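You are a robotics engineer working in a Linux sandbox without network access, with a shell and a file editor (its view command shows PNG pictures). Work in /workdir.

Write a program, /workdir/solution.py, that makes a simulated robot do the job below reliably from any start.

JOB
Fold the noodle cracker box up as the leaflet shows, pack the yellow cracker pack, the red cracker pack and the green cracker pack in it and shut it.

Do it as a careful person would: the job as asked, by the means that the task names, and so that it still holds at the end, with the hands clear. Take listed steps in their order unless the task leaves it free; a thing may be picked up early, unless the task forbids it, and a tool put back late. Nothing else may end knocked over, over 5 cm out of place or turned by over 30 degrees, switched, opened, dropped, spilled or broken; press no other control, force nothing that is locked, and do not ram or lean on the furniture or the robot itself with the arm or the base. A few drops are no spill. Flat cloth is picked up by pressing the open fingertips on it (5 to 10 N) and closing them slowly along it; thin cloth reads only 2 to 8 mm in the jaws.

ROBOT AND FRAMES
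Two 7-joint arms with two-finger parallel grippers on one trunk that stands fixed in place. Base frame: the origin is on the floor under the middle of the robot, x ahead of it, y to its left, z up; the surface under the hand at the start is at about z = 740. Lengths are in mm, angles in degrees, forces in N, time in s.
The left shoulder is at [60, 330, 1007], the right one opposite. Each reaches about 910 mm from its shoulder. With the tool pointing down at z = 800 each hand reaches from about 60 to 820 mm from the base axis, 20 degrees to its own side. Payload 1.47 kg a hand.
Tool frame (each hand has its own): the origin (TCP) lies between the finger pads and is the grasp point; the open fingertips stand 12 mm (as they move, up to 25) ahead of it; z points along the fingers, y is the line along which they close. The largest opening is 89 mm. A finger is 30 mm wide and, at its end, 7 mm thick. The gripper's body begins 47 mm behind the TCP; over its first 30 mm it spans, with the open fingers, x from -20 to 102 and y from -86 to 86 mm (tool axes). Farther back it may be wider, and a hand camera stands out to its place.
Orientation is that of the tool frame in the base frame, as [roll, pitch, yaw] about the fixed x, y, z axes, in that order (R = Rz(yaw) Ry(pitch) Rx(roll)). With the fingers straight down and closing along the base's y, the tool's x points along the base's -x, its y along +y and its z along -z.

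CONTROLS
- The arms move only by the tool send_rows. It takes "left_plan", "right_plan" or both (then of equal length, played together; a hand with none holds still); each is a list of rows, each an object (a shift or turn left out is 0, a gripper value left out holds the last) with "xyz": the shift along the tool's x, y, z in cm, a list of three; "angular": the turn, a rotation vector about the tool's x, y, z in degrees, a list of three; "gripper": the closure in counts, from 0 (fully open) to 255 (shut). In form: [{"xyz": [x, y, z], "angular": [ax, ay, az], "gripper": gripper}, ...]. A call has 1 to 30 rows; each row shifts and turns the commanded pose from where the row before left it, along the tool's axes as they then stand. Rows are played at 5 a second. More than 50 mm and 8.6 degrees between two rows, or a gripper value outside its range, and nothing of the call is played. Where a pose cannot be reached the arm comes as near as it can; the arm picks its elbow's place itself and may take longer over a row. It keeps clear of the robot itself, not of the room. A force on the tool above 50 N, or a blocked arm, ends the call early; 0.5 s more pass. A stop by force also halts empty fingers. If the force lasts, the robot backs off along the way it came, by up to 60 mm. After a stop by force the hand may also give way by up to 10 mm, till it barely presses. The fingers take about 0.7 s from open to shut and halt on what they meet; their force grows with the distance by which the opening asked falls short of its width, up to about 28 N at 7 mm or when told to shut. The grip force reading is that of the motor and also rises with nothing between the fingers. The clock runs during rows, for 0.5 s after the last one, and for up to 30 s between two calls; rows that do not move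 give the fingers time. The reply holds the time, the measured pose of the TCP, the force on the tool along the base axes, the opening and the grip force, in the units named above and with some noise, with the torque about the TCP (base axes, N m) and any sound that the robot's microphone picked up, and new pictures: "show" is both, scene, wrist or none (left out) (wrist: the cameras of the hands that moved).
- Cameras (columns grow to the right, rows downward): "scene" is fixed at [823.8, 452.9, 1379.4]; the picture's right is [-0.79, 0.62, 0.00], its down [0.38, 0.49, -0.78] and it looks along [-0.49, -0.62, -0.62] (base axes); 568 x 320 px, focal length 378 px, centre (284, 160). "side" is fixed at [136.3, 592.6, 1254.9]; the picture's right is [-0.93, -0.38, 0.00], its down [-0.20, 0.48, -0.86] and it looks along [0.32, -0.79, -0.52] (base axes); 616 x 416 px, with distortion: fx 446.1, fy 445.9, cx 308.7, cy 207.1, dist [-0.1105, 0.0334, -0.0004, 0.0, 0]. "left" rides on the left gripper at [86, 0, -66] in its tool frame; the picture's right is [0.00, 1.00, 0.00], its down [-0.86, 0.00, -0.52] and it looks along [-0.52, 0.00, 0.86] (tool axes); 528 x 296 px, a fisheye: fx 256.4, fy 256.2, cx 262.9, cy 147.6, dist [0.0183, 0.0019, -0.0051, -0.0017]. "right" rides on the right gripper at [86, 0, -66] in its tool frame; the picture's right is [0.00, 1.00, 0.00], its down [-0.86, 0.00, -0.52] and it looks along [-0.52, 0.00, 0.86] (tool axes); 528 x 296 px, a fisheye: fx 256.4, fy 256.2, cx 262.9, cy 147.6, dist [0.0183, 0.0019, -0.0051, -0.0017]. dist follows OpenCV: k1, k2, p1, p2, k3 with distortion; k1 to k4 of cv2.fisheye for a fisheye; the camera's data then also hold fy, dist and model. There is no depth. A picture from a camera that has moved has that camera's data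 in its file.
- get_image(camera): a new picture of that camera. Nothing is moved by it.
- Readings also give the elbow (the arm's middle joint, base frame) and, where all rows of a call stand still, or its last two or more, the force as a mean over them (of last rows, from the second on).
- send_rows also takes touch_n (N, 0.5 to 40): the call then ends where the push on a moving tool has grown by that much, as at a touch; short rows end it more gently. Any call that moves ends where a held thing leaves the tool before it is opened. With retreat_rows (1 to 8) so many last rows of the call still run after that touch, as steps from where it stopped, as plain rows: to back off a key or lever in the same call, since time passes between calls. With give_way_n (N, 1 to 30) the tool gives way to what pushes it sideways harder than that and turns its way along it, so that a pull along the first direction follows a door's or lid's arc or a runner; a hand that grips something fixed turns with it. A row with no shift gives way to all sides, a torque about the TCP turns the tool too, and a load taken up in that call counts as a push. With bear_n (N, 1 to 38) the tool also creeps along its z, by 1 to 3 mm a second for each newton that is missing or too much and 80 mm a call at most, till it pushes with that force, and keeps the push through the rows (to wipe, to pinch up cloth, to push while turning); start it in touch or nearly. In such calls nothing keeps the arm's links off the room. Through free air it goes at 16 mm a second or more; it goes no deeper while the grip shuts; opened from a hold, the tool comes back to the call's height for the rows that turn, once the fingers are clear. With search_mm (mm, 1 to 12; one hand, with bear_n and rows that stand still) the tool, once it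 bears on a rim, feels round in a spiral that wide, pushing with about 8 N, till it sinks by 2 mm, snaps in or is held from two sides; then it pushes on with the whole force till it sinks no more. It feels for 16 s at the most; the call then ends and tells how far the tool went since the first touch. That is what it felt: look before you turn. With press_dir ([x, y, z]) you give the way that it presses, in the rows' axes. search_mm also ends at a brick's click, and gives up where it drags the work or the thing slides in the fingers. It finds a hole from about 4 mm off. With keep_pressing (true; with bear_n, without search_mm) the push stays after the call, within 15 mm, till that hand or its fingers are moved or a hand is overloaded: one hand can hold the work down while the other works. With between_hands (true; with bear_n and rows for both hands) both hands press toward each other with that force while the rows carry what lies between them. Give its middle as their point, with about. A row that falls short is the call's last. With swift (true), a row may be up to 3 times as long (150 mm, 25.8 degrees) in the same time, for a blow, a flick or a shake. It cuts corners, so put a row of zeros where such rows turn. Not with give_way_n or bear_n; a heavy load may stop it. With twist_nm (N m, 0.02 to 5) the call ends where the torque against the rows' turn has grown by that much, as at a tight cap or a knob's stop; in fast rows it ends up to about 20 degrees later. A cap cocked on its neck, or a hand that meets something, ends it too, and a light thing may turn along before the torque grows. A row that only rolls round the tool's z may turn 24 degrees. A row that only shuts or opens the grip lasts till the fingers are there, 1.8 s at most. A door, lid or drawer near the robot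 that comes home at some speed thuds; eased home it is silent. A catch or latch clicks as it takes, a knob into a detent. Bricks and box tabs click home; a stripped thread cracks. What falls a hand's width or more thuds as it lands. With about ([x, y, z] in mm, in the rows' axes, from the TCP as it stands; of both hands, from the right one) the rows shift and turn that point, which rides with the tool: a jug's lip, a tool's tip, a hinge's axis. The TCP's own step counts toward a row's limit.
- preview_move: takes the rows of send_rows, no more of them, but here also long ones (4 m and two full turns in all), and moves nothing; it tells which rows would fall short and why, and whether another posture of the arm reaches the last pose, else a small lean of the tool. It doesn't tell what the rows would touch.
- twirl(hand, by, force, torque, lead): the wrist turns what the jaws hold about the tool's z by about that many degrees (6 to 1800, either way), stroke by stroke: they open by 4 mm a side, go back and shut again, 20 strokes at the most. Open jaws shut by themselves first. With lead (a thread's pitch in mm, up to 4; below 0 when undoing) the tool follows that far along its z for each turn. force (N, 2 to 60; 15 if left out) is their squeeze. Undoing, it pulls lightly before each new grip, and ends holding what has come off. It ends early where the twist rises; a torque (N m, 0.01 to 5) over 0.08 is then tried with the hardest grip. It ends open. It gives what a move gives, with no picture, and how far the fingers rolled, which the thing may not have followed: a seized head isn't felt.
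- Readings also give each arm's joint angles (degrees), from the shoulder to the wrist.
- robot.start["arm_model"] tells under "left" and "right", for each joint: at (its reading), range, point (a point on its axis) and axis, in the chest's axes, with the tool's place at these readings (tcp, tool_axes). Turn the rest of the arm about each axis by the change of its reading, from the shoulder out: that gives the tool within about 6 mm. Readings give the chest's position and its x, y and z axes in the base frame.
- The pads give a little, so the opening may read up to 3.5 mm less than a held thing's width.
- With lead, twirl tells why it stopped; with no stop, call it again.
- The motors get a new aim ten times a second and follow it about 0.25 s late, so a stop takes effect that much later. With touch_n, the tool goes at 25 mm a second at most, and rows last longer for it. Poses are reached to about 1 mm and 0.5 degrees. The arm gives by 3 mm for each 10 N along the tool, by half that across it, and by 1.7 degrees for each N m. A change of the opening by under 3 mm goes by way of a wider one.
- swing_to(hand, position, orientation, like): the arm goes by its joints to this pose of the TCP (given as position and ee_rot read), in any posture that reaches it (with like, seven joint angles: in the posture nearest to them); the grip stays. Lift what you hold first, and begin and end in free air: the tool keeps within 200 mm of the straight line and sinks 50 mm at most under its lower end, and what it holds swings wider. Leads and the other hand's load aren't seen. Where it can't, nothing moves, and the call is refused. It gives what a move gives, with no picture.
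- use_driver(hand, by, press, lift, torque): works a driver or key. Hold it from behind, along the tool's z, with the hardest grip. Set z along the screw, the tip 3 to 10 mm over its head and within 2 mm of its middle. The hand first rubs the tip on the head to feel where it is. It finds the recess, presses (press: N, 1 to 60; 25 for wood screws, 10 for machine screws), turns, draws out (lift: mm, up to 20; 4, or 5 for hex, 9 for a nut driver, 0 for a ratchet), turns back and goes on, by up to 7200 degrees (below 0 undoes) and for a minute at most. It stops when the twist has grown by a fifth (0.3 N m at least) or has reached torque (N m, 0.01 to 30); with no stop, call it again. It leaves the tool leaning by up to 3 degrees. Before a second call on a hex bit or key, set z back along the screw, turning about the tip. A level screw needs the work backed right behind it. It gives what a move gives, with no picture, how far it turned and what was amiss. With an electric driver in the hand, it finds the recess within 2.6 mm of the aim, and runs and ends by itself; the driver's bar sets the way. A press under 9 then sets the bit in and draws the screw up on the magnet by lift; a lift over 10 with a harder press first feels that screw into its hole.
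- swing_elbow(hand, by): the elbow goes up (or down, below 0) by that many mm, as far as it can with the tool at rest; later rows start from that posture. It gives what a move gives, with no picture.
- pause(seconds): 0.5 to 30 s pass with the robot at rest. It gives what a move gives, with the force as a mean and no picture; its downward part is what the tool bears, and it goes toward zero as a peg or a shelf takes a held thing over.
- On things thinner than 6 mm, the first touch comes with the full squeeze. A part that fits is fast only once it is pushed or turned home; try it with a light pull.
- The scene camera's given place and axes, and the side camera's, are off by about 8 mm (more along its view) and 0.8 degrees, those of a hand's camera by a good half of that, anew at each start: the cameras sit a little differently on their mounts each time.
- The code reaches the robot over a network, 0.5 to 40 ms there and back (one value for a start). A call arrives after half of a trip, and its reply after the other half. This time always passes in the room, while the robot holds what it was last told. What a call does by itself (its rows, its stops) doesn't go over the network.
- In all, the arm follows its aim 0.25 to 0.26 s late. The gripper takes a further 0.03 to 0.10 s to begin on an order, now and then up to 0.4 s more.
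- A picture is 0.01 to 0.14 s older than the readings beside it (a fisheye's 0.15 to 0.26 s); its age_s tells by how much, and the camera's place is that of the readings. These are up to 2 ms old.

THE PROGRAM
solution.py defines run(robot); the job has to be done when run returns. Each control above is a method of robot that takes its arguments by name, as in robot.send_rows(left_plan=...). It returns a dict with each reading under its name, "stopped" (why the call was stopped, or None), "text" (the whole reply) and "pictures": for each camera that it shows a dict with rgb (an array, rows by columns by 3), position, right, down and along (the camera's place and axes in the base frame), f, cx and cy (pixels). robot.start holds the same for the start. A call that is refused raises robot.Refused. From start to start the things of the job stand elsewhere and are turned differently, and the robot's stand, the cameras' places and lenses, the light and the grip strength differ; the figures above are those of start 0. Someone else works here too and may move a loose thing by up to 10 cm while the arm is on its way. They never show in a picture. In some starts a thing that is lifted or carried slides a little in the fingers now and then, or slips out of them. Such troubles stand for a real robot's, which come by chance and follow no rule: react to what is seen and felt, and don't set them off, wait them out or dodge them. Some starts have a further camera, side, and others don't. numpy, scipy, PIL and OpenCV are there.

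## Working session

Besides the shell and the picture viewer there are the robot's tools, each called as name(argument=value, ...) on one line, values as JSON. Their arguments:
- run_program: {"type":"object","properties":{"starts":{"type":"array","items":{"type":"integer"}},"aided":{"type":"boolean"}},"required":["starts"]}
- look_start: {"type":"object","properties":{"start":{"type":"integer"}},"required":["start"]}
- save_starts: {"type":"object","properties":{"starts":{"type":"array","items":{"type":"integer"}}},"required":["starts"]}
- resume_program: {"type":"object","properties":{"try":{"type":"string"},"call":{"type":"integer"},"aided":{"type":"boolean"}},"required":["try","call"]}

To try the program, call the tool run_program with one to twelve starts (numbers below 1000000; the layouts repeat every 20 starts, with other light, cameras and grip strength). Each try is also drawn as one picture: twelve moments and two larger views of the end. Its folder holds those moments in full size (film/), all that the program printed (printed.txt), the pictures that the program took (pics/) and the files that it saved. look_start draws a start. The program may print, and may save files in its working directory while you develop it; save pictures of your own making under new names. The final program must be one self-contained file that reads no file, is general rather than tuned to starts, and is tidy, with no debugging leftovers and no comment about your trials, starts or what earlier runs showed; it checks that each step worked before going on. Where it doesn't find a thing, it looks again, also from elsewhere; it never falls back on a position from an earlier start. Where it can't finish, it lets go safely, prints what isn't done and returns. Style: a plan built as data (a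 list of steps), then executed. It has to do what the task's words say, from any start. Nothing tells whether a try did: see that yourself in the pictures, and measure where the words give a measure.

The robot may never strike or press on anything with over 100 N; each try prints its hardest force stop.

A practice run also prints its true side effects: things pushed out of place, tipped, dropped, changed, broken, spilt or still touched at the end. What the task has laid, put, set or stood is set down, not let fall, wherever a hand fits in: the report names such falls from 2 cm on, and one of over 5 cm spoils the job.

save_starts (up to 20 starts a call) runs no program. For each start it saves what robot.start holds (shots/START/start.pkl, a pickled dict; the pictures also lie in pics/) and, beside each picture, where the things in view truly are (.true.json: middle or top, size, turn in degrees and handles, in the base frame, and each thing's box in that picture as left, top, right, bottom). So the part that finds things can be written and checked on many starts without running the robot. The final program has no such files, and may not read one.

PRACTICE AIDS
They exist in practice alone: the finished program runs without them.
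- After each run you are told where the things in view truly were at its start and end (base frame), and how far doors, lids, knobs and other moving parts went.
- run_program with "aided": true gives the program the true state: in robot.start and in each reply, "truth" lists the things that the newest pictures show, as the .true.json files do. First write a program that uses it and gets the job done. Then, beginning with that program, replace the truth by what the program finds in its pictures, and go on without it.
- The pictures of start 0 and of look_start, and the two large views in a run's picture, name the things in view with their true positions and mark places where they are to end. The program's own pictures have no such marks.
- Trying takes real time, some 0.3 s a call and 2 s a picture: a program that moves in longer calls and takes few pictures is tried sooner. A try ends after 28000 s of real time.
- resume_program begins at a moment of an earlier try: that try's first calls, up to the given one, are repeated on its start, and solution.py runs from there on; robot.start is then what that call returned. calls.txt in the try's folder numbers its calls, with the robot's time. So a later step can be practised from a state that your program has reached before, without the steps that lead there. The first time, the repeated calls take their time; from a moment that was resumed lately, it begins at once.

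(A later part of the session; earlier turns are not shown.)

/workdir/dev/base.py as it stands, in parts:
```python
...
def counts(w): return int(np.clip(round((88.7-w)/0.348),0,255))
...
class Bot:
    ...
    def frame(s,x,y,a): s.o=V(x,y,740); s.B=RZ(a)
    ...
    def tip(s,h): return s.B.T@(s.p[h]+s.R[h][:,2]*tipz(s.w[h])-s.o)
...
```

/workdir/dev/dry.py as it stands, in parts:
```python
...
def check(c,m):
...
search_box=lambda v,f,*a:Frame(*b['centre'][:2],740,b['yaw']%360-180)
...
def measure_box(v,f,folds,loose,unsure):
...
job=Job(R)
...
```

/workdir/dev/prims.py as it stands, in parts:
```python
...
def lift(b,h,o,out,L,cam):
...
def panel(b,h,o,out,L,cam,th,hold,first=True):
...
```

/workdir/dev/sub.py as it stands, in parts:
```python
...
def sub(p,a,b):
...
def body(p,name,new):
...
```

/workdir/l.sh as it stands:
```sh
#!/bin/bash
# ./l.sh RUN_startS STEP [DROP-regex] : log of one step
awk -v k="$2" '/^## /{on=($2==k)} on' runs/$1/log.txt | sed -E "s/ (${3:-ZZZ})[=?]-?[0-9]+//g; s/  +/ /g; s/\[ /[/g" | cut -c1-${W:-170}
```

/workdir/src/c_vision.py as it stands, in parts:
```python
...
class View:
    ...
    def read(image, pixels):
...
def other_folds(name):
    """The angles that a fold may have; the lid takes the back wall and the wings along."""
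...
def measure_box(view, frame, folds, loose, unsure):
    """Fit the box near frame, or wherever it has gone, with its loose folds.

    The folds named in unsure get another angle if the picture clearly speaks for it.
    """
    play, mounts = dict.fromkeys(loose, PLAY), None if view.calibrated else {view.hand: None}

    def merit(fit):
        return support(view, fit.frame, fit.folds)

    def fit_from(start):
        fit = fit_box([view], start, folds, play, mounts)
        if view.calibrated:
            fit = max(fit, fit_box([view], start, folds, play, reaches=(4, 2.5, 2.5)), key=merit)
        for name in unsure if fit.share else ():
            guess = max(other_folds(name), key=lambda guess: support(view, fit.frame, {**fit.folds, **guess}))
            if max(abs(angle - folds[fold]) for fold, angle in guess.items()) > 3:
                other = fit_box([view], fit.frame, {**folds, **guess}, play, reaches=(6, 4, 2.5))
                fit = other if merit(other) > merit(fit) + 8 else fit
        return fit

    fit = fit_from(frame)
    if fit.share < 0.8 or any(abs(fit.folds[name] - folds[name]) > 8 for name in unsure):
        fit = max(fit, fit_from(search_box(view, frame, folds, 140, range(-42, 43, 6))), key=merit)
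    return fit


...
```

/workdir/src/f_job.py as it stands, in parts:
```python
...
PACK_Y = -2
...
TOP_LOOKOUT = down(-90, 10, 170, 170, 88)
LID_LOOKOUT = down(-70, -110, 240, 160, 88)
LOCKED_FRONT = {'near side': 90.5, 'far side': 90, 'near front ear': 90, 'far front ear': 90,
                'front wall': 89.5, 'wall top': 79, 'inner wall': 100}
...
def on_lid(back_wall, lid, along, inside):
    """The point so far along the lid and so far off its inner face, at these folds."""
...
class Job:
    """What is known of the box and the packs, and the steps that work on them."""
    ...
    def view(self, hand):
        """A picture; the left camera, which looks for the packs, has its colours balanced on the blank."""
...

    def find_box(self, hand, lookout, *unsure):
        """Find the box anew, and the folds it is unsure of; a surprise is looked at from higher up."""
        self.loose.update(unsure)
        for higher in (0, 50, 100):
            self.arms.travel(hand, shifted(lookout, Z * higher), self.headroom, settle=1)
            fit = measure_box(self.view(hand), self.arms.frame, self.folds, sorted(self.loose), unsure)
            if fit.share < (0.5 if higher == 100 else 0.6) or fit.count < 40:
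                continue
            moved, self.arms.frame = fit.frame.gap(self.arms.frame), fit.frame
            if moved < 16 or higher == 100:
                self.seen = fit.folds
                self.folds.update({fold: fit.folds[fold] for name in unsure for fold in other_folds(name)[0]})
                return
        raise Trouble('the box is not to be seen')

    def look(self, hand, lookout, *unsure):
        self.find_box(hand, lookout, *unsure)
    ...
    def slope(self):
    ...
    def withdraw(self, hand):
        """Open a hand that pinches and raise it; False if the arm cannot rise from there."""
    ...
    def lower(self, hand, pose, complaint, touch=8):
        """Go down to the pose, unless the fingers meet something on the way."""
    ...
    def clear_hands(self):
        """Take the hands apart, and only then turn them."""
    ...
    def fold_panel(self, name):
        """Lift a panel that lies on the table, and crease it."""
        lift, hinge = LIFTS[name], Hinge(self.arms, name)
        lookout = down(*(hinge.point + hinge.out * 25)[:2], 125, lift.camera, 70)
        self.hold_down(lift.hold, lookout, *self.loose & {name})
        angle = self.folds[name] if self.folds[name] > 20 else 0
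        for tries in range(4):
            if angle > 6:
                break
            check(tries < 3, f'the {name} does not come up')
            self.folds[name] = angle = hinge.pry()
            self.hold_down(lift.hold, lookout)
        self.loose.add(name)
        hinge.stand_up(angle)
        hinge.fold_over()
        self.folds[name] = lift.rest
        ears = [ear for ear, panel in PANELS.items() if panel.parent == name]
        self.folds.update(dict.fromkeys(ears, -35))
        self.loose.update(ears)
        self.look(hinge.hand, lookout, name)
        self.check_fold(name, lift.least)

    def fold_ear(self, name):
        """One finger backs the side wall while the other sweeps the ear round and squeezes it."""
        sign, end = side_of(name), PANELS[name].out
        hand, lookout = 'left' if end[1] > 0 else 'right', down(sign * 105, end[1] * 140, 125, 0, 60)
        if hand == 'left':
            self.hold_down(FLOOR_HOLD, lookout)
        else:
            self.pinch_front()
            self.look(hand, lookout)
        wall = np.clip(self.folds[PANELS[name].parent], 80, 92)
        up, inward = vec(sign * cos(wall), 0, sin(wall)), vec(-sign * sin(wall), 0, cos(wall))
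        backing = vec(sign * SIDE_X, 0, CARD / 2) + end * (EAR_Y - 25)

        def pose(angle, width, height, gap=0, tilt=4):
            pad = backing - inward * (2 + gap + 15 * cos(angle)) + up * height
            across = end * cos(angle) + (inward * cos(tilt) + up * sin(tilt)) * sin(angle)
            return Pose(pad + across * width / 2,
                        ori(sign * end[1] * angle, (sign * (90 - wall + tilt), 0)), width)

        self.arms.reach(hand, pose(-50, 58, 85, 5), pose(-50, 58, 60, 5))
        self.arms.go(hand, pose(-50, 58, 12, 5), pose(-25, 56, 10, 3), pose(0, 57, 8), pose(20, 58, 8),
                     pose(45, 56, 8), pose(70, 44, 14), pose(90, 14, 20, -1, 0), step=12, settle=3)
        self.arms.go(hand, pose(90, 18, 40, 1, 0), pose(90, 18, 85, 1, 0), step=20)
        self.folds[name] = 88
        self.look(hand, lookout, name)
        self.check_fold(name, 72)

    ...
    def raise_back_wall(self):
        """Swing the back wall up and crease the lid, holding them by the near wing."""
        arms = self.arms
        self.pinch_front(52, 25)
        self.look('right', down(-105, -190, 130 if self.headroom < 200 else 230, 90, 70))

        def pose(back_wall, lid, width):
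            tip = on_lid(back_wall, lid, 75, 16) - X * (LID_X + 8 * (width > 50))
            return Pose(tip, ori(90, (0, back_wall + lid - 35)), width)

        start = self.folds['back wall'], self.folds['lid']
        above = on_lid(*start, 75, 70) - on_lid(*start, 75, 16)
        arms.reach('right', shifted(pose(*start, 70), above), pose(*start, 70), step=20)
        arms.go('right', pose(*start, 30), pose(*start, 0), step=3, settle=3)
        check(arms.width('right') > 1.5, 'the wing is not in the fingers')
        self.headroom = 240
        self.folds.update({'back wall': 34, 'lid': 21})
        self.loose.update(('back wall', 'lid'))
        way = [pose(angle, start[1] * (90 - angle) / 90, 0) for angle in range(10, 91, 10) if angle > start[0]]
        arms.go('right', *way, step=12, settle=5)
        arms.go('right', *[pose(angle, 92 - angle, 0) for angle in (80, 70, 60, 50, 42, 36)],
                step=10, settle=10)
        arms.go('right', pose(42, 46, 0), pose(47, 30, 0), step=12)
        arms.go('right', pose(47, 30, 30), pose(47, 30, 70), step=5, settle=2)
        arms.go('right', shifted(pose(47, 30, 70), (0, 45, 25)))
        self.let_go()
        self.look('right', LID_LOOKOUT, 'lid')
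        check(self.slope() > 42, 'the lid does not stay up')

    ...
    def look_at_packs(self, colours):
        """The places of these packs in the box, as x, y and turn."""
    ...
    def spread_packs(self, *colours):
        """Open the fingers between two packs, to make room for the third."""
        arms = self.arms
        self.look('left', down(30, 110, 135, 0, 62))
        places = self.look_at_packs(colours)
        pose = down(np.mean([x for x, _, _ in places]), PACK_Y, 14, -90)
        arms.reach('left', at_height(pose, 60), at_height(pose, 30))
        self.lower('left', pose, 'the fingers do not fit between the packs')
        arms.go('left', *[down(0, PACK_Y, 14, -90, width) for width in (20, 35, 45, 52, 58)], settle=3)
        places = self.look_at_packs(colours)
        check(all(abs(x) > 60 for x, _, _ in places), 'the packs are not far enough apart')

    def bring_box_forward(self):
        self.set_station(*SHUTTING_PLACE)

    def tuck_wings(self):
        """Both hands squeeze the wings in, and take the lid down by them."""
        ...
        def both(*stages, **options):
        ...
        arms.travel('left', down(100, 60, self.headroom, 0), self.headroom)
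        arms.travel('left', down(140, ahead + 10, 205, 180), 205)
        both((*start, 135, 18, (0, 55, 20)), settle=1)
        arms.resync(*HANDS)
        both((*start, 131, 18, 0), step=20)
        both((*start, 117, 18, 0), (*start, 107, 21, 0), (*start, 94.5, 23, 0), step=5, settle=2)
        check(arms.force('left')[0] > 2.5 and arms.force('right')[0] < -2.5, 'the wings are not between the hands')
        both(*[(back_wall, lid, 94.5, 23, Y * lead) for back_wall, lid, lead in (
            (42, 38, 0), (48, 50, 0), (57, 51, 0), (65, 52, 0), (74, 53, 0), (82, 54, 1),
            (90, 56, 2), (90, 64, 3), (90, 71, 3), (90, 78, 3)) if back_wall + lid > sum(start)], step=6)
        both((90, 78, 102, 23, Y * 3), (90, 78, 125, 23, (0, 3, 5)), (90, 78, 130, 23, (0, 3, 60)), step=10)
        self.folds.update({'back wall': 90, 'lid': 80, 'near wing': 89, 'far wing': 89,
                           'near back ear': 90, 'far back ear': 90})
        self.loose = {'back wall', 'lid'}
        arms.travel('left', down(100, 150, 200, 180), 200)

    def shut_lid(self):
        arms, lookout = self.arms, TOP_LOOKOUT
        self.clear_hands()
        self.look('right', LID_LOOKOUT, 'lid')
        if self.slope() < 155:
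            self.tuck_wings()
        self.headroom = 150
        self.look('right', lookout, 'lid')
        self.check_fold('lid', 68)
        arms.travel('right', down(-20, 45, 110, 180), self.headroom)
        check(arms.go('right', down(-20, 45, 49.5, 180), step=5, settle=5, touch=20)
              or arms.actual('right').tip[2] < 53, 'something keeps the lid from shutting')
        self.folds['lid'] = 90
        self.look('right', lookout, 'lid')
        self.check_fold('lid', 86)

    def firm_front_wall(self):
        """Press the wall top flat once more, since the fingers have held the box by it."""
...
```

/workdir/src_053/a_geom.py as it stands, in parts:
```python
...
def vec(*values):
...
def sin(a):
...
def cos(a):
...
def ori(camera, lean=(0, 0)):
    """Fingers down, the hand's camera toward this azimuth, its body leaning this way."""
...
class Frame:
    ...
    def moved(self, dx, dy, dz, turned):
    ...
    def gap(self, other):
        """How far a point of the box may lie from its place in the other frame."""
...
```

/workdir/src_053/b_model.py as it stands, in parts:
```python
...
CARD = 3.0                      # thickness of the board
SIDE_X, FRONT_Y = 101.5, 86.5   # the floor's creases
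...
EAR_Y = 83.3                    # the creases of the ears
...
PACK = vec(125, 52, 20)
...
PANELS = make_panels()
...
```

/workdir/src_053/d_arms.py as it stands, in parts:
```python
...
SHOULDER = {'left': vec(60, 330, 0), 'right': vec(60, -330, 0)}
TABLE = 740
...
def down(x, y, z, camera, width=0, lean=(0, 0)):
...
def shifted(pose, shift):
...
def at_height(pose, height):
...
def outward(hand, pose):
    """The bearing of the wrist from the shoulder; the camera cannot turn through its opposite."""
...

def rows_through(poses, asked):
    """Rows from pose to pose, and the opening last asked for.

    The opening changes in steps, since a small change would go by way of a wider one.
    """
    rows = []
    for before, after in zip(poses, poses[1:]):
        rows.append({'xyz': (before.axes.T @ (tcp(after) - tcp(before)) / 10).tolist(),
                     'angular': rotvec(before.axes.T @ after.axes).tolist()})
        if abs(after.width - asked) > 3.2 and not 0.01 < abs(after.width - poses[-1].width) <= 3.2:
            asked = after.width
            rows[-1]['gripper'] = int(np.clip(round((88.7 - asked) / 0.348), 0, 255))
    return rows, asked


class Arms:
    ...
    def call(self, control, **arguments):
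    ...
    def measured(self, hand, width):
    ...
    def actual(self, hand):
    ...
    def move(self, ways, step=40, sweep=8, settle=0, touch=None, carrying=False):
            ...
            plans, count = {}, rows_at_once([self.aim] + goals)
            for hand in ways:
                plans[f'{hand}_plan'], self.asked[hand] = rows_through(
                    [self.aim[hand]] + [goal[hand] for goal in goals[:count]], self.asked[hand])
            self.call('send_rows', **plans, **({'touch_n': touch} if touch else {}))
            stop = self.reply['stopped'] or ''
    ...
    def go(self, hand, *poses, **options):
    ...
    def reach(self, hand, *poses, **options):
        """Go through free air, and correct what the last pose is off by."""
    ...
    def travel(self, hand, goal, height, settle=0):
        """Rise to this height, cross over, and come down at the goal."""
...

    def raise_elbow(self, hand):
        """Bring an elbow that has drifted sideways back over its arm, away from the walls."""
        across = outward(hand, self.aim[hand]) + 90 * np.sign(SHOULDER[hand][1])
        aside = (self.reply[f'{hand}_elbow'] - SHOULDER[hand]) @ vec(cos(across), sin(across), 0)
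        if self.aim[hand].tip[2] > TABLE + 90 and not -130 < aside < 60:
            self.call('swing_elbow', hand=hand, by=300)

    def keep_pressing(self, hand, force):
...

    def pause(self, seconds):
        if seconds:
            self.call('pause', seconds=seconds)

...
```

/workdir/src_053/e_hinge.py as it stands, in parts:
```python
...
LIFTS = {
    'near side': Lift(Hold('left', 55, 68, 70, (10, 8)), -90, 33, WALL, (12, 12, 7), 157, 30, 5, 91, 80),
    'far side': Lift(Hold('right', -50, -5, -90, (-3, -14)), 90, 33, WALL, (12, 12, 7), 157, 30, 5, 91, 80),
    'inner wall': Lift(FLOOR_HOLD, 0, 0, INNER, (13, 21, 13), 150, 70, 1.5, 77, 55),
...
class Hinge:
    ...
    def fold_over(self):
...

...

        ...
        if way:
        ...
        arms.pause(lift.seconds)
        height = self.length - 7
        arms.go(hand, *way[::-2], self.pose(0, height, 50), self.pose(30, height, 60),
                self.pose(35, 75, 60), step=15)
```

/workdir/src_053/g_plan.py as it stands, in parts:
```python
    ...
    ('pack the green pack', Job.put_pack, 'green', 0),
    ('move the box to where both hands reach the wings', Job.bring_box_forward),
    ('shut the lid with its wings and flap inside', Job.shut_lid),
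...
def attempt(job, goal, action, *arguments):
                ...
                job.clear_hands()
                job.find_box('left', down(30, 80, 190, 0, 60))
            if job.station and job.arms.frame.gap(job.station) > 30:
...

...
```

```bash
cd /workdir; for s in 113 54 40; do W=200 ./l.sh 055_start$s 5 'FS|FFE|NS' | grep -v 'clear_hands\|withdraw' | head -24; done; grep -h "fold_ear" runs/055_*/log.txt | awk '{print $3,$4,$5,$6,$7,$8,$9,$10,$11}' | head -0
```

```text
## 5 turn in the far front ear call 155 t 200 frame [390.1 -216.5 740. ] 8.3 box[0.9 0.3]-0 NFE=-35 NBE=-35 FBE=-38
160 209 hold_down:1067 L[104.7 137.9 124.9] F[-0.6 -1. -0.2] w60 box[0.9 0.3]-0 NFE?-35 NBE=-35 FBE?-38
161 211 hold_down:1070 R[17.3 -57.1 65.2] F[0.3 -0.3 -0.5] w0 box[0.9 0.3]-0 NFE?-35 NBE=-35 FBE=-38
162 213 lower:1050 R[13.3 -58.8 9.9] F[0.2 0.7 0. ] w0 box[0.9 0.3]-0 NFE?-35 NBE=-35 FBE=-38
163 214 hold_down:1072 R[13.1 -58.6 10.3] F[0.1 0.1 -0. ] w0 box[0.9 0.3]-0 NFE?-35 NBE=-35 FBE=-38
164 215 hold_down:1072 R[15.1 -57.7 10.5] F[-0.5 -0.1 -0.3] w0 box[0.9 0.3]-0 NFE?-35 NBE=-35 FBE=-38
165 218 keep_pressi:757 R[16.1 -58.1 5.3] F[-3.9 1.5 24.1] w0 box[1.9 0.2]-0 NFE?-35 NBE=-35 FBE=-38
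166 219 find_box:978 L[105.1 141.6 124.4] F[-1.1 -0.6 -0.5] w60 box[1.9 0.2]-0 NFE?-35 NBE=-35 FBE=-38
 V18 l share 0.91 n174 0.2s err[-1.3 -1.1]0.1
168 222 fold_ear:1256 L[141.1 78.2 61.2] F[0.5 0.8 0. ] w60 box[1.3 1.1]-0 NFE?-35 NBE=-35 FBE=-38
169 222 fold_ear:1256 L[139.9 76.2 61.7] F[-0.5 -0.2 -0.4] w60 box[1.3 1.1]-0 NFE?-35 NBE=-35 FBE=-38
170 229 fold_ear:1257 L[95.2 66.8 15.1] F[1.6 11.5 -1.7] w14 box[9.2 -21.2]-8 NFE=-34 NBE=-35 FBE=-38 STOP row 29 (left hand): the held thing left the tool; the comma
171 229 fold_ear:1257 L[97. 65.1 17.1] F[0.9 11.4 -3.6] w14 box[9.1 -22.2]-8/1 NFE=-34 NBE=-35 FBE=-38
172 231 fold_ear:1259 L[94.6 58. 89.4] F[0.6 -0.7 -0.2] w17 box[9.2 -21.2]-8 NFE=-34 NBE=-35 FBE=-38
173 231 find_box:978 L[94. 58. 102.] F[0.2 0.4 0.2] w17 box[9.2 -21.2]-8 NFE=-34 NBE=-35 FBE=-38
174 234 find_box:978 L[103.5 118.1 119.3] F[-0.1 0.9 0.9] w50 box[9.2 -21.2]-8 NFE=-34 NBE=-35 FBE=-38
175 235 find_box:978 L[107.1 140. 124.9] F[0.3 -0.3 0.3] w61 box[9.4 -20.2]-8 NFE=-34 NBE=-35 FBE=-38
 V19 l share 0.82 n127 1.5s err[1. 0.3]0.2 FFE*88(57)! BAD
177 238 find_box:978 L[103.9 139.6 175.7] F[0.1 0.6 0.2] w61 box[-1. -0.3]-0 NFE=-34 NBE=-35 FBE=-38
 V20 l share 0.85 n153 1.1s err[-0.9 -1.6]0.1 FFE*88(57)! BAD
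## 5 turn in the far front ear call 189 t 230 frame [396.4 -142.6 740. ] 8.8 box[-0.3 0.7]0 NFE=-37 NBE=-37 FBE=-38
194 239 hold_down:1067 L[102.5 139.8 125.5] F[0.8 0.4 0. ] w60 box[-0.3 0.7]0 NFE?-37 NBE=-37 FBE?-38
195 240 hold_down:1070 R[14.1 -55.6 64.5] F[0. 0. 0.3] w0 box[-0.3 0.7]0 NFE?-37 NBE=-37 FBE=-38
196 243 lower:1050 R[16.9 -58.8 9.9] F[0.4 0.2 -0.4] w0 box[-0.3 0.7]0 NFE?-37 NBE=-37 FBE=-38
197 244 hold_down:1072 R[16.8 -58.9 10. ] F[-0.2 -0.2 0. ] w0 box[-0.3 0.7]0 NFE?-37 NBE=-37 FBE=-38
198 245 hold_down:1072 R[15.4 -58.4 12.1] F[-0.2 -0.4 0.1] w0 box[-0.3 0.7]0 NFE?-37 NBE=-37 FBE=-38
199 247 keep_pressi:757 R[16.1 -58.2 5.1] F[-4.3 1.1 24. ] w0 box[0.6 0.5]0 NFE?-37 NBE=-37 FBE=-38
200 248 find_box:978 L[105.6 140.3 125.7] F[0.4 -0.2 0.4] w60 box[0.6 0.5]0 NFE?-37 NBE=-37 FBE=-38
 V22 l share 0.91 n177 0.2s err[0.3 -0. ]-0.3
202 251 fold_ear:1256 L[143.5 77.2 59.2] F[0.2 -0.7 -1.1] w60 box[-0.3 0. ]0 NFE?-37 NBE=-37 FBE=-38
203 252 fold_ear:1256 L[137.9 76.8 62.4] F[0.2 0.1 -0.9] w60 box[-0.3 0. ]0 NFE?-37 NBE=-37 FBE=-38
204 258 fold_ear:1257 L[102.8 69.9 20.1] F[10.1 13. -1.9] w16 box[4. -17.8]-6/2 NFE?-37 NBE=-37 FBE=-38 BW=2
205 260 fold_ear:1259 L[88.6 55.3 86.8] F[-0.4 -0.6 0.3] w18 box[-0.5 -14.1]-4 NFE?-37 FW=1 NBE=-37 FBE=-37 LID=-1 STOP row 4 (right hand): the force on the tool passed its limit 
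!! Could not turn in the far front ear: stopped in row 4 (right hand): the force on the tool passed its limit at 50 N (the readings are from after the stop); the commanded pose is now the measured one
211 268 find_box:978 L[29.8 79.6 192.1] F[-0.6 -0.4 0.5] w60 box[-0.5 -14.1]-4 NFE?-37 FW=1 NBE=-37 FBE=-37 LID=-1
 V23 l share 0.91 n224 0.2s err[0.4 0.9]0.4
213 270 find_box:978 L[30.7 78.9 238.6] F[0.1 0.8 0.9] w60 box[-0.4 -0.9]-0 NFE?-37 FW=1 NBE=-37 FBE=-37 LID=-1
 V24 l share 0.93 n232 0.2s err[-0.3 -0.9]0.2
216 272 hold_down:1067 L[106.9 138. 126. ] F[-0.2 0.5 0. ] w60 box[0.3 0.9]-0 NFE?-37 FW=1 NBE=-37 FBE?-37 LID=-1
217 274 hold_down:1070 R[14.9 -60.8 62.7] F[0.8 -0.1 0.3] w0 box[0.3 0.9]-0 NFE?-37 FW=1 NBE=-37 FBE=-37 LID=-1
218 277 lower:1050 R[14.9 -57.6 10.1] F[0.5 0.3 0.4] w0 box[0.3 0.9]-0 NFE?-37 FW=1 NBE=-37 FBE=-37 LID=-1
219 278 hold_down:1072 R[15. -57.7 10.4] F[0.1 0.5 0.1] w0 box[0.3 0.9]-0 NFE?-37 FW=1 NBE=-37 FBE=-37 LID=-1
220 278 hold_down:1072 R[16.1 -57.4 12.4] F[0.7 0.3 -0.2] w0 box[0.3 0.9]-0 NFE?-37 FW=1 NBE=-37 FBE=-37 LID=-1
221 281 keep_pressi:757 R[17. -57.1 5.3] F[-4.3 0.9 23.9] w0 box[1.3 0.8]-0 NFE?-37 NBE=-37 FBE=-37
## 5 turn in the far front ear call 158 t 204 frame [393.9 -226.6 740. ] 8.3 box[-0.3 4.7]-0 NFE=-39 NBE=-39 FBE=-19
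163 212 hold_down:1067 L[104.2 139.9 126.4] F[0.7 -0.1 -0.1] w60 box[-0.3 4.7]-0 NFE?-39 NBE=-39 FBE?-19
164 214 hold_down:1070 R[13.3 -58.4 65.7] F[0.4 0.4 0.2] w0 box[-0.3 4.7]-0 NFE?-39 NBE=-39 FBE=-19
165 217 lower:1050 R[16.7 -58.8 12. ] F[-0.4 0.2 0.4] w0 box[-0.3 4.7]-0 NFE?-39 NBE=-39 FBE=-19
166 218 hold_down:1072 R[16.7 -58.9 12.2] F[-0.1 -0. -0.1] w0 box[-0.3 4.7]-0 NFE?-39 NBE=-39 FBE=-19
167 219 hold_down:1072 R[15.6 -56.8 11. ] F[-0.6 -0.1 0. ] w0 box[-0.3 4.7]-0 NFE?-39 NBE=-39 FBE=-19
168 221 keep_pressi:757 R[16. -57.1 5.2] F[-4.3 2.4 23.7] w0 box[0.7 4.5]-0 NFE?-39 NBE=-39 FBE=-19
169 223 find_box:978 L[105.3 140.7 123.5] F[0.3 -0.2 -0.3] w60 box[0.7 4.5]-0 NFE?-39 NBE=-39 FBE=-19
 V19 l share 0.85 n151 0.2s err[1.2 -0.1]0.2
171 225 fold_ear:1256 L[141. 75.3 60.4] F[0.8 0.2 0.7] w60 box[-1.2 0.1]-0 NFE?-39 NBE=-39 FBE=-19
172 226 fold_ear:1256 L[141.2 77.1 61.2] F[0.7 -0.3 0.2] w60 box[-1.2 0.1]-0 NFE?-39 NBE=-39 FBE=-19
173 232 fold_ear:1257 L[94.9 58.7 21.7] F[0.9 0.6 -0.6] w14 box[-1.2 0.1]-0 NFE?-39 NBE=-39 FBE=-19
174 234 fold_ear:1259 L[95.7 58.9 87.3] F[0.9 0.5 -0.7] w18 box[-1.2 0.1]-0 NFE?-39 NBE=-39 FBE=-19
175 234 find_box:978 L[96.1 58.5 100.7] F[0. 1. -0.8] w18 box[-1.2 0.1]-0 NFE?-39 NBE=-39 FBE=-19
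176 237 find_box:978 L[101.6 120.9 117.9] F[-0.4 0.4 0.4] w50 box[-1.2 0.1]-0 NFE?-39 NBE=-39 FBE=-19
177 238 find_box:978 L[105.1 140.8 124.6] F[0.6 0.3 1. ] w61 box[-1.2 0.1]-0 NFE?-39 NBE=-39 FBE=-19
 V20 l share 0.84 n163 0.7s err[1.5 0.1]0.5 FFE*86(87)
```

```bash
cd /workdir; cat l.sh; for d in runs/05[1-5]_*; do echo -n "$d: "; grep -h '^## [56] ' $d/log.txt | head -1 | grep -o ' [NF]S.[0-9]*' | tr -d '\n'; echo -n ' | '; awk '/^## 5 /,/^## 7 /' $d/log.txt | grep 'fold_ear' | awk 'NR%4==3' | sed 's/.*F\[/F[/' | cut -c1-62 | tr '\n' '|'; echo; done
```

```text
#!/bin/bash
# ./l.sh RUN_startS STEP [DROP-regex] : log of one step
awk -v k="$2" '/^## /{on=($2==k)} on' runs/$1/log.txt | sed -E "s/ (${3:-ZZZ})[=?]-?[0-9]+//g; s/  +/ /g; s/\[ /[/g" | cut -c1-${W:-170}
runs/051_start1:  NS=92 FS=91 | F[ 0.5 -0.2 -0.9] w15 box[0.7 0.5]0 NS=92 FS=91 NFE?-37 FFE=16|F[-0.1  0.5  0.1] w13 box[ 2.1 -0.3]-0 NS=91 FS=88 NFE=167 FFE|
runs/051_start13:  NS=92 FS=91 | F[ 1.   1.1 -0.7] w14 box[ 0.1 -0.7]1 NS=91 FS=94 NFE?-34 FFE=|F[0.4 0.9 0.1] w14 box[1.  0.3]1 NS=89 FS=90 NFE=165 FFE=87 NB|
runs/051_start16:  NS=92 FS=91 | F[ 0.5  0.4 -0. ] w15 box[ 1.1 -0.5]1 NS=92 FS=92 NFE?-38 FFE=|F[-0.3  0.1 -0.1] w14 box[1.7 0.6]-0 NS=90 FS=88 NFE=165 FFE=8|
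runs/051_start18:  NS=91 FS=91 | F[ 1.2  0.3 -0.5] w15 box[0.3 0.4]0 NS=91 FS=94 NFE?-33 FFE=16|F[0.  0.6 0.1] w14 box[0.7 0.9]-0 NS=89 FS=90 NFE=166 FFE=87 N|
runs/051_start2:  NS=92 FS=92 | F[-0.2  0.7 -0.8] w14 box[ 0.8 -0.2]1 NS=92 FS=91 NFE?-38 FFE=|F[-0.4  0.8 -0.6] w14 box[0.1 0.1]-1 NS=92 FS=88 NFE=164 FFE=8|
runs/051_start8:  NS=92 FS=92 | F[ 0.4  0.6 -0.3] w14 box[ 0.4 -0.5]1 NS=92 FS=92 NFE?-36 FFE=|F[-0.3  0.2 -0.1] w14 box[ 1.  -0.2]-1 NS=90 FS=89 NFE=164 FFE|
runs/052_start13:  NS=92 FS=92 | F[ 0.6  1.1 -0.4] w14 box[-0.   0.3]0 NS=92 FS=93 NFE?-36 FFE=|F[0.1 0.5 0. ] w14 box[1.1 0.6]-0 NS=90 FS=90 NFE=166 FFE=87 N|
runs/052_start18:  NS=92 FS=91 | F[ 0.5  0.7 -0.7] w14 box[0.6 0.1]0 NS=92 FS=92 NFE?-37 FFE=16|F[0.  0.3 0.1] w14 box[1.  0.7]-0 NS=92 FS=89 NFE=165 FFE=87 N|
runs/052_start2:  NS=91 FS=92 | F[ 0.6  0.2 -0.1] w13 box[-0.5  0.2]-0 NS=91 FS=91 NFE?-34 FFE|F[-1.4  1.3 -1.3] w14 box[ 0.1 -0.9]-0 NS=92 FS=88 NFE=164 FFE|
runs/052_start8:  NS=92 FS=92 | F[ 0.9  0.4 -0.2] w14 box[ 0.1 -1.2]0 NS=92 FS=92 NFE?-38 FFE=|F[-0.   0.2 -0.4] w15 box[ 1.1 -0.1]-0 NS=91 FS=89 NFE=164 FFE|
runs/053_start22:  | 
runs/053_start25:  NS=92 FS=91 | F[ 1.2  0.5 -0.1] w14 box[0.8 0.4]1 NS=92 FS=93 NFE?-37 FFE=16|F[ 0.4 -0.1 -0.3] w14 box[1.6 2.7]1 NS=90 FS=88 NFE=166 FFE=89|
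runs/053_start27:  NS=92 FS=90 | F[ 1.1 -0.3 -0.7] w12 box[0.8 0.4]0 NS=92 FS=91 NFE?-37 FFE=16|F[-0.6  0.6 -0.3] w14 box[-0.4 -0.1]-0 NS=90 FS=87 NFE=166 FFE|
runs/053_start30:  NS=92 FS=91 | F[ 0.7  0.9 -0.5] w15 box[-0.2 -0.1]-0 NS=92 FS=91 NFE?-36 FFE|F[ 0.2 -0.1  0.1] w14 box[ 1.  -1.1]-0 NS=89 FS=89 NFE=166 FFE|
runs/053_start33:  NS=92 FS=90 | F[ 0.9  0.4 -0.4] w14 box[ 1.1 -0.3]0 NS=92 FS=91 NFE?-38 FFE=|F[-0.3  0.3 -0.3] w14 box[ 0.2 -1.1]0 NS=92 FS=88 NFE=164 FFE=|
runs/053_start38:  NS=92 FS=91 | F[ 0.6  0.6 -0.6] w14 box[ 1.1 -0.4]1 NS=92 FS=90 NFE?-36 FFE=|F[0.4 0.3 0.1] w14 box[1.9 2.5]0 NS=88 FS=87 NFE=166 FFE=89 NB|
runs/055_start113:  NS=92 FS=93 | F[ 1.6 11.5 -1.7] w14 box[  9.2 -21.2]-8 NS=91 FS=93 NFE=-34 F|F[0.2 0.3 0.1] w60 box[ 1.1 -0.1]0 NS=90 FS=82 NFE=-34 FFE=57 |
runs/055_start22:  NS=92 FS=92 | F[ 1.   0.6 -0.2] w14 box[ 1.  -0.1]-0 NS=92 FS=93 NFE?-37 FFE|F[-1.1  0.8  0.1] w14 box[ 0.5 -0.5]-1 NS=93 FS=90 NFE=166 FFE|
runs/055_start40:  NS=93 FS=88 | F[ 0.9  0.6 -0.6] w14 box[-1.2  0.1]-0 NS=93 FS=90 NFE?-39 FFE|F[0.  0.6 0.3] w14 box[ 0.7 -0.7]-0 NS=88 FS=87 NFE=165 FFE=87|
runs/055_start43:  NS=92 FS=91 | F[ 1.4  0.9 -0.7] w14 box[1.4 0.4]0 NS=92 FS=95 NFE?-37 FFE=16|F[-0.8  0.4  0.1] w14 box[1.2 2.8]0 NS=90 FS=91 NFE=165 FFE=88|
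runs/055_start44:  NS=92 FS=91 | F[ 1.   1.  -0.5] w14 box[ 0.7 -0.5]0 NS=91 FS=91 NFE?-34 FFE=|F[0.2 0.1 0.2] w14 box[ 0.1 -0.1]0 NS=89 FS=88 NFE=165 FFE=88 |
runs/055_start46:  NS=92 FS=92 | F[ 1.3 -0.4 -0.5] w14 box[ 0.6 -1. ]1 NS=92 FS=92 NFE?-36 FFE=|F[-0.3 -0.1 -0.5] w14 box[1.  0.7]0 NS=89 FS=88 NFE=166 FFE=87|
runs/055_start49:  NS=92 FS=89 | F[ 1.5  0.4 -0.7] w14 box[1.  0.8]0 NS=92 FS=90 NFE?-36 FFE=16|F[-0.1  0.6  0. ] w14 box[0.5 1.1]0 NS=88 FS=87 NFE=165 FFE=87|
runs/055_start51:  NS=92 FS=89 | F[ 0.9  0.6 -0.5] w14 box[ 0.4 -0.3]0 NS=92 FS=93 NFE?-37 FFE=|F[-0.9 -0.1 -0.2] w13 box[0.9 1. ]0 NS=92 FS=89 NFE=166 FFE=87|
runs/055_start52:  NS=92 FS=91 | F[ 0.4  0.2 -0.6] w13 box[2.1 0.5]-0 NS=92 FS=91 NFE?-37 FFE=1|F[ 0.   0.3 -0.1] w27 box[ 0.9 -0.2]-0 NS=87 FS=88 NFE=156 FFE|
runs/055_start54:  NS=92 FS=93 | F[10.1 13.  -1.9] w16 box[  4.  -17.8]-6/2 NS=92 FS=92 NFE?-37|F[-0.2 -0.2 -0.6] w14 box[ 0.3 -0.4]-0 NS=92 FS=90 NFE?-37 FFE|F[0.1 0.2 0.2] w14 box[ 0.5 -1.1]-0 NS=90 FS=88 NFE=165 FFE=87|
runs/055_start55:  NS=92 FS=91 | F[ 1.2  0.7 -1.4] w14 box[0.3 0.7]-0 NS=92 FS=93 NFE?-36 FFE=1|F[-0.3 -0.3 -0.3] w14 box[ 0.5 -0.9]-1 NS=88 FS=88 NFE=165 FFE|
runs/055_start57:  NS=92 FS=91 | F[ 2.5  1.5 -1.8] w15 box[0.7 0.6]1/1 NS=92 FS=96 NFE?-37 FFE=|F[-1.2  1.  -0.7] w15 box[1.6 1.9]0 NS=93 FS=92 NFE=166 FFE=88|
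```

```bash
cd /workdir; cp -r src src_055; cat > /tmp/e1.py <<'EOF'
exec(open('/workdir/dev/sub.py').read())
# --- 1: step 16
sub(A, '''    def raise_elbow(self, hand):
        """Bring an elbow that has drifted sideways back over its arm, away from the walls."""
        across = outward(hand, self.aim[hand]) + 90 * np.sign(SHOULDER[hand][1])
        aside = (self.reply[f'{hand}_elbow'] - SHOULDER[hand]) @ vec(cos(across), sin(across), 0)
        if self.aim[hand].tip[2] > TABLE + 90 and not -130 < aside < 60:
            self.call('swing_elbow', hand=hand, by=300)
''', '''    def raise_elbow(self, hand, leeway=60):
        """Bring an elbow that has drifted sideways back over its arm, away from the walls."""
        across = outward(hand, self.aim[hand]) + 90 * np.sign(SHOULDER[hand][1])
        aside = (self.reply[f'{hand}_elbow'] - SHOULDER[hand]) @ vec(cos(across), sin(across), 0)
        if not -130 < aside < leeway:
            self.call('swing_elbow', hand=hand, by=300)
''')
sub(A, '''            for hand in ways:
                self.raise_elbow(hand)
''', '''            for hand in ways:
                if self.aim[hand].tip[2] > TABLE + 90:
                    self.raise_elbow(hand)
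''')
sub(J, '''        above = on_lid(*start, 75, 70) - on_lid(*start, 75, 16)
        arms.reach('right', shifted(pose(*start, 70), above), pose(*start, 70), step=20)
''', '''        above = shifted(pose(*start, 70), on_lid(*start, 75, 70) - on_lid(*start, 75, 16))
        for goal in (above._replace(axes=ori(90, (0, sum(start) - 18))), above, pose(*start, 70)):
            arms.go('right', goal, step=20)
            arms.raise_elbow('right', 20)
        arms.reach('right', pose(*start, 70))
''')
sub(J, '''        self.headroom = 240
        self.folds.update({'back wall': 34, 'lid': 21})
        self.loose.update(('back wall', 'lid'))
        way = [pose(angle, start[1] * (90 - angle) / 90, 0) for angle in range(10, 91, 10) if angle > start[0]]
        arms.go('right', *way, step=12, settle=5)
''', '''        self.headroom = 240
        self.loose.update(('back wall', 'lid'))
        way = [pose(angle, start[1] * (90 - angle) / 90, 0) for angle in range(10, 91, 10) if angle > start[0]]
        arms.go('right', *way, step=12, settle=5)
        self.folds.update(OPEN_LID)
''')
sub(J, '''        arms.go('right', shifted(pose(47, 30, 70), (0, 45, 25)))
''', '''        self.withdraw('left')
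        arms.go('right', shifted(pose(47, 30, 70), (0, 45, 25)))
''')
sub(J, '''LOCKED_FRONT = {''', '''OPEN_LID = {'back wall': 33, 'lid': 21, 'near wing': 52, 'far wing': 52}
LOCKED_FRONT = {''')
sub(P, '''job.find_box('left', down(30, 80, 190, 0, 60))''', '''job.find_box('left', down(30, 80, 190, 0, 60), *job.loose & {'lid'})''')
# --- 4: surprises
body(J, 'find_box', '''    def find_box(self, hand, lookout, *unsure):
        """Find the box anew, and the folds it is unsure of; a surprise is looked at from higher up."""
        self.loose.update(unsure)
        seen = None
        for higher in (0, 50, 100):
            self.arms.travel(hand, shifted(lookout, Z * higher), self.headroom, settle=1)
            fit = measure_box(self.view(hand), self.arms.frame, self.folds, sorted(self.loose), unsure)
            if fit.share < (0.5 if higher == 100 and not seen else 0.6) or fit.count < 40:
                continue
            moved, self.arms.frame, seen = fit.frame.gap(self.arms.frame), fit.frame, fit.folds
            if moved < 16 and all(abs(seen[name] - self.folds[name]) < 16 for name in unsure):
                break
        check(seen, 'the box is not to be seen')
        self.seen = seen
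        self.folds.update({fold: seen[fold] for name in unsure for fold in other_folds(name)[0]})
''')
sub(C, '''    def fit_from(start):
''', '''    def fit_from(start, folds):
''')
sub(C, '''    fit = fit_from(frame)
    if fit.share < 0.8 or any(abs(fit.folds[name] - folds[name]) > 8 for name in unsure):
        fit = max(fit, fit_from(search_box(view, frame, folds, 140, range(-42, 43, 6))), key=merit)
    return fit
''', '''    def fit_anywhere(folds):
        return fit_from(search_box(view, frame, folds, 140, range(-42, 43, 6)), folds)

    def refolded(fit):
        return any(abs(fit.folds[name] - folds[name]) > 8 for name in unsure)

    fit = fit_from(frame, folds)
    if fit.share < 0.8 or refolded(fit):
        fit = max(fit, fit_anywhere(folds), key=merit)
    if refolded(fit):
        changed = {fold: fit.folds[fold] for name in unsure for fold in other_folds(name)[0]}
        fit = max(fit, fit_anywhere({**folds, **changed}), key=merit)
    return fit
''')
# --- 3: tuck
sub(J, '''            (42, 38, 0), (48, 50, 0), (57, 51, 0), (65, 52, 0), (74, 53, 0), (82, 54, 1),
            (90, 56, 2), (90, 64, 3), (90, 71, 3), (90, 78, 3)) if back_wall + lid > sum(start)], step=6)
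        both((90, 78, 102, 23, Y * 3), (90, 78, 125, 23, (0, 3, 5)), (90, 78, 130, 23, (0, 3, 60)), step=10)
''', '''            (42, 38, 0), (48, 50, 0), (57, 51, 2), (65, 52, 6), (74, 53, 12), (82, 54, 18),
            (90, 56, 22), (90, 64, 22), (90, 71, 22), (90, 78, 22)) if back_wall + lid > sum(start)], step=6)
        both((90, 78, 102, 23, Y * 22), (90, 78, 125, 23, (0, 22, 5)), (90, 78, 130, 23, (0, 22, 60)), step=10)
        arms.frame = arms.frame.moved(*arms.frame.axes @ Y * 18, 0)
''')
sub(J, '''        arms.travel('left', down(100, 150, 200, 180), 200)
''', '''        arms.travel('left', down(100, 135, 200, 180), 200)
''')
body(J, 'shut_lid', '''    def shut_lid(self):
        arms = self.arms
        self.clear_hands()
        self.look('right', LID_LOOKOUT, 'lid')
        if self.slope() < 110:
            self.tuck_wings()
            self.look('right', TOP_LOOKOUT, 'lid')
        check(self.slope() > 130, 'the wings have not gone in')
        way = [down(-20, *on_lid(90, lid, 130, 0.3)[1:], 180)
               for lid in np.linspace(min(self.slope() - 102, 68), 90, 4)]
        arms.travel('right', way[0], self.headroom)
        check(arms.go('right', *way, step=5, settle=5, touch=20) or arms.actual('right').tip[2] < 53,
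              'something keeps the lid from shutting')
        self.folds.update({'back wall': 90, 'lid': 90})
        self.look('right', TOP_LOOKOUT, 'lid')
        check(self.slope() > 174, 'the lid stands ajar')
''')
# --- 2: spread and gather
sub(J, '''        pose = down(np.mean([x for x, _, _ in places]), PACK_Y, 14, -90)
''', '''        pose = down(np.mean([x for x, _, _ in places]), PACK_Y, 17, -90)
''')
sub(J, '''        arms.go('left', *[down(0, PACK_Y, 14, -90, width) for width in (20, 35, 45, 52, 58)], settle=3)
''', '''        arms.go('left', *[down(0, PACK_Y, 17, -90, width) for width in (20, 35, 45, 54, 62)], settle=3)
''')
sub(J, '''    def bring_box_forward(self):
''', '''    def gather_packs(self, *colours):
        """Press the open fingertips on the outer packs and draw them in, out of the way of the wings."""
        self.look('left', down(30, 110, 135, 0, 62))
        places = self.look_at_packs(colours)
        pose = down(np.mean([x for x, _, _ in places]), PACK_Y, CARD + PACK[2] + 3, -90, 88)
        self.arms.reach('left', at_height(pose, 60))
        self.lower('left', pose, 'the packs do not lie flat')
        self.arms.close_pressing('left', 8, (84, 80, 76, 72, 68, 64, 60))
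        places = self.look_at_packs(colours)
        check(all(abs(x) < 66 for x, _, _ in places), 'a pack lies in the way of a wing')

    def bring_box_forward(self):
''')
sub(A, '''    def pause(self, seconds):
''', '''    def close_pressing(self, hand, force, widths):
        """Close the fingers step by step while their tips bear on something."""
        rows = [{}] * 6 + [row for width in widths for row in ({'gripper': counts(width)}, {})]
        self.call('send_rows', **{f'{hand}_plan': rows}, bear_n=force)
        self.aim[hand], self.asked[hand] = self.measured(hand, widths[-1]), widths[-1]

    def pause(self, seconds):
''')
sub(A, '''def rows_through(poses, asked):
''', '''def counts(width):
    """The gripper's closure for this opening."""
    return int(np.clip(round((88.7 - width) / 0.348), 0, 255))


def rows_through(poses, asked):
''')
sub(A, '''int(np.clip(round((88.7 - asked) / 0.348), 0, 255))''', '''counts(asked)''')
sub(P, '''    ('move the box to where both hands reach the wings',''', '''    ('draw the packs together', Job.gather_packs, 'yellow', 'red'),
    ('move the box to where both hands reach the wings',''')
# --- 5: ears
sub(H, '''157, 30, 5, 91, 80),
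    'far side\'''', '''157, 30, 5, 85, 72),
    'far side\'''')
sub(H, '''157, 30, 5, 91, 80)''', '''157, 30, 5, 85, 72)''')
sub(H, '''        height = self.length - 7
        arms.go(hand, *way[::-2], self.pose(0, height, 50), self.pose(30, height, 60),
                self.pose(35, 75, 60), step=15)''', '''        height = self.length - 7
        arms.go(hand, *way[::-2], self.pose(0, height, 50), self.pose(30, height, 60), step=15)

    def lean_out(self):
        """Draw a side out a little with the inner finger, so that its ears swing clear of the floor."""
        self.arms.go(self.hand, self.pose(54, self.length - 7, 60), step=15)
        self.arms.go(self.hand, self.pose(63.5, self.length - 7, 60), step=4, settle=1)

    def leave(self):
        self.arms.go(self.hand, self.pose(33, self.length - 7, 60), self.pose(35, 75, 60), step=15)''')
sub(J, '''        self.folds[name] = lift.rest
        ears = [ear for ear, panel in PANELS.items() if panel.parent == name]
''', '''        ears = [ear for ear, panel in PANELS.items() if panel.parent == name]
        if ears:
            hinge.lean_out()
        hinge.leave()
        self.folds[name] = lift.rest
''')
sub(J, '''        wall = np.clip(self.folds[PANELS[name].parent], 80, 92)
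        up, inward = vec(sign * cos(wall), 0, sin(wall)), vec(-sign * sin(wall), 0, cos(wall))
        backing = vec(sign * SIDE_X, 0, CARD / 2) + end * (EAR_Y - 25)

        def pose(angle, width, height, gap=0, tilt=4):
''', '''        side, backing = PANELS[name].parent, vec(sign * SIDE_X, 0, CARD / 2) + end * (EAR_Y - 25)

        def pose(angle, width, height, gap=0, upright=False):
            wall, tilt = (91, 0) if upright else (np.clip(self.folds[side], 80, 92), 4)
            up, inward = vec(sign * cos(wall), 0, sin(wall)), vec(-sign * sin(wall), 0, cos(wall))
''')
sub(J, '''        self.arms.go(hand, pose(-50, 58, 12, 5), pose(-25, 56, 10, 3), pose(0, 57, 8), pose(20, 58, 8),
                     pose(45, 56, 8), pose(70, 44, 14), pose(90, 14, 20, -1, 0), step=12, settle=3)
        self.arms.go(hand, pose(90, 18, 40, 1, 0), pose(90, 18, 85, 1, 0), step=20)
        self.folds[name] = 88
''', '''        self.loose.add(name)
        swept = self.arms.go(hand, pose(-50, 58, 12, 5), pose(-25, 56, 10, 3), pose(0, 57, 8),
                             pose(20, 58, 8), pose(45, 56, 8), pose(70, 44, 14), step=12, touch=8)
        check(swept, f'the {name} jams')
        self.arms.go(hand, pose(90, 14, 20, -1, True), step=12, settle=3)
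        self.arms.go(hand, pose(90, 18, 40, 1, True), pose(90, 18, 85, 1, True), step=20)
        self.folds.update({name: 88, side: max(self.folds[side], 89)})
''')
EOF
python3 /tmp/e1.py && sed -i 's/"+_wrist_force":\[0,0,4\]/&/' dev/dry.py && python3 dev/dry.py 6 | grep -v '(check)'; cat dev/sub.py
```

```text
   close crease the near wing 136
   42s crease the near wing {'right': (153, 361)}
   close crease the flap 136
6 time 783 calls 529 pics 76
H='/workdir/src/e_hinge.py'; J='/workdir/src/f_job.py'; A='/workdir/src/d_arms.py'; C='/workdir/src/c_vision.py'; P='/workdir/src/g_plan.py'; M='/workdir/src/b_model.py'; W='/workdir/dev/wrap.py'
def sub(p,a,b):
    s=open(p).read(); assert s.count(a)>=1,(p,a); open(p,'w').write(s.replace(a,b))
def body(p,name,new):
    import re
    s=open(p).read(); m=re.search(r'^( *)def '+name+r'\(.*?(?=^\1(?:def |# ----|@)|^(?:def|class|# ---)|\Z)',s,re.S|re.M); assert m,name
    old=m.group(0); tail=old[len(old.rstrip('\n')):]
    open(p,'w').write(s.replace(old,new.strip('\n')+tail if new else ''))
```

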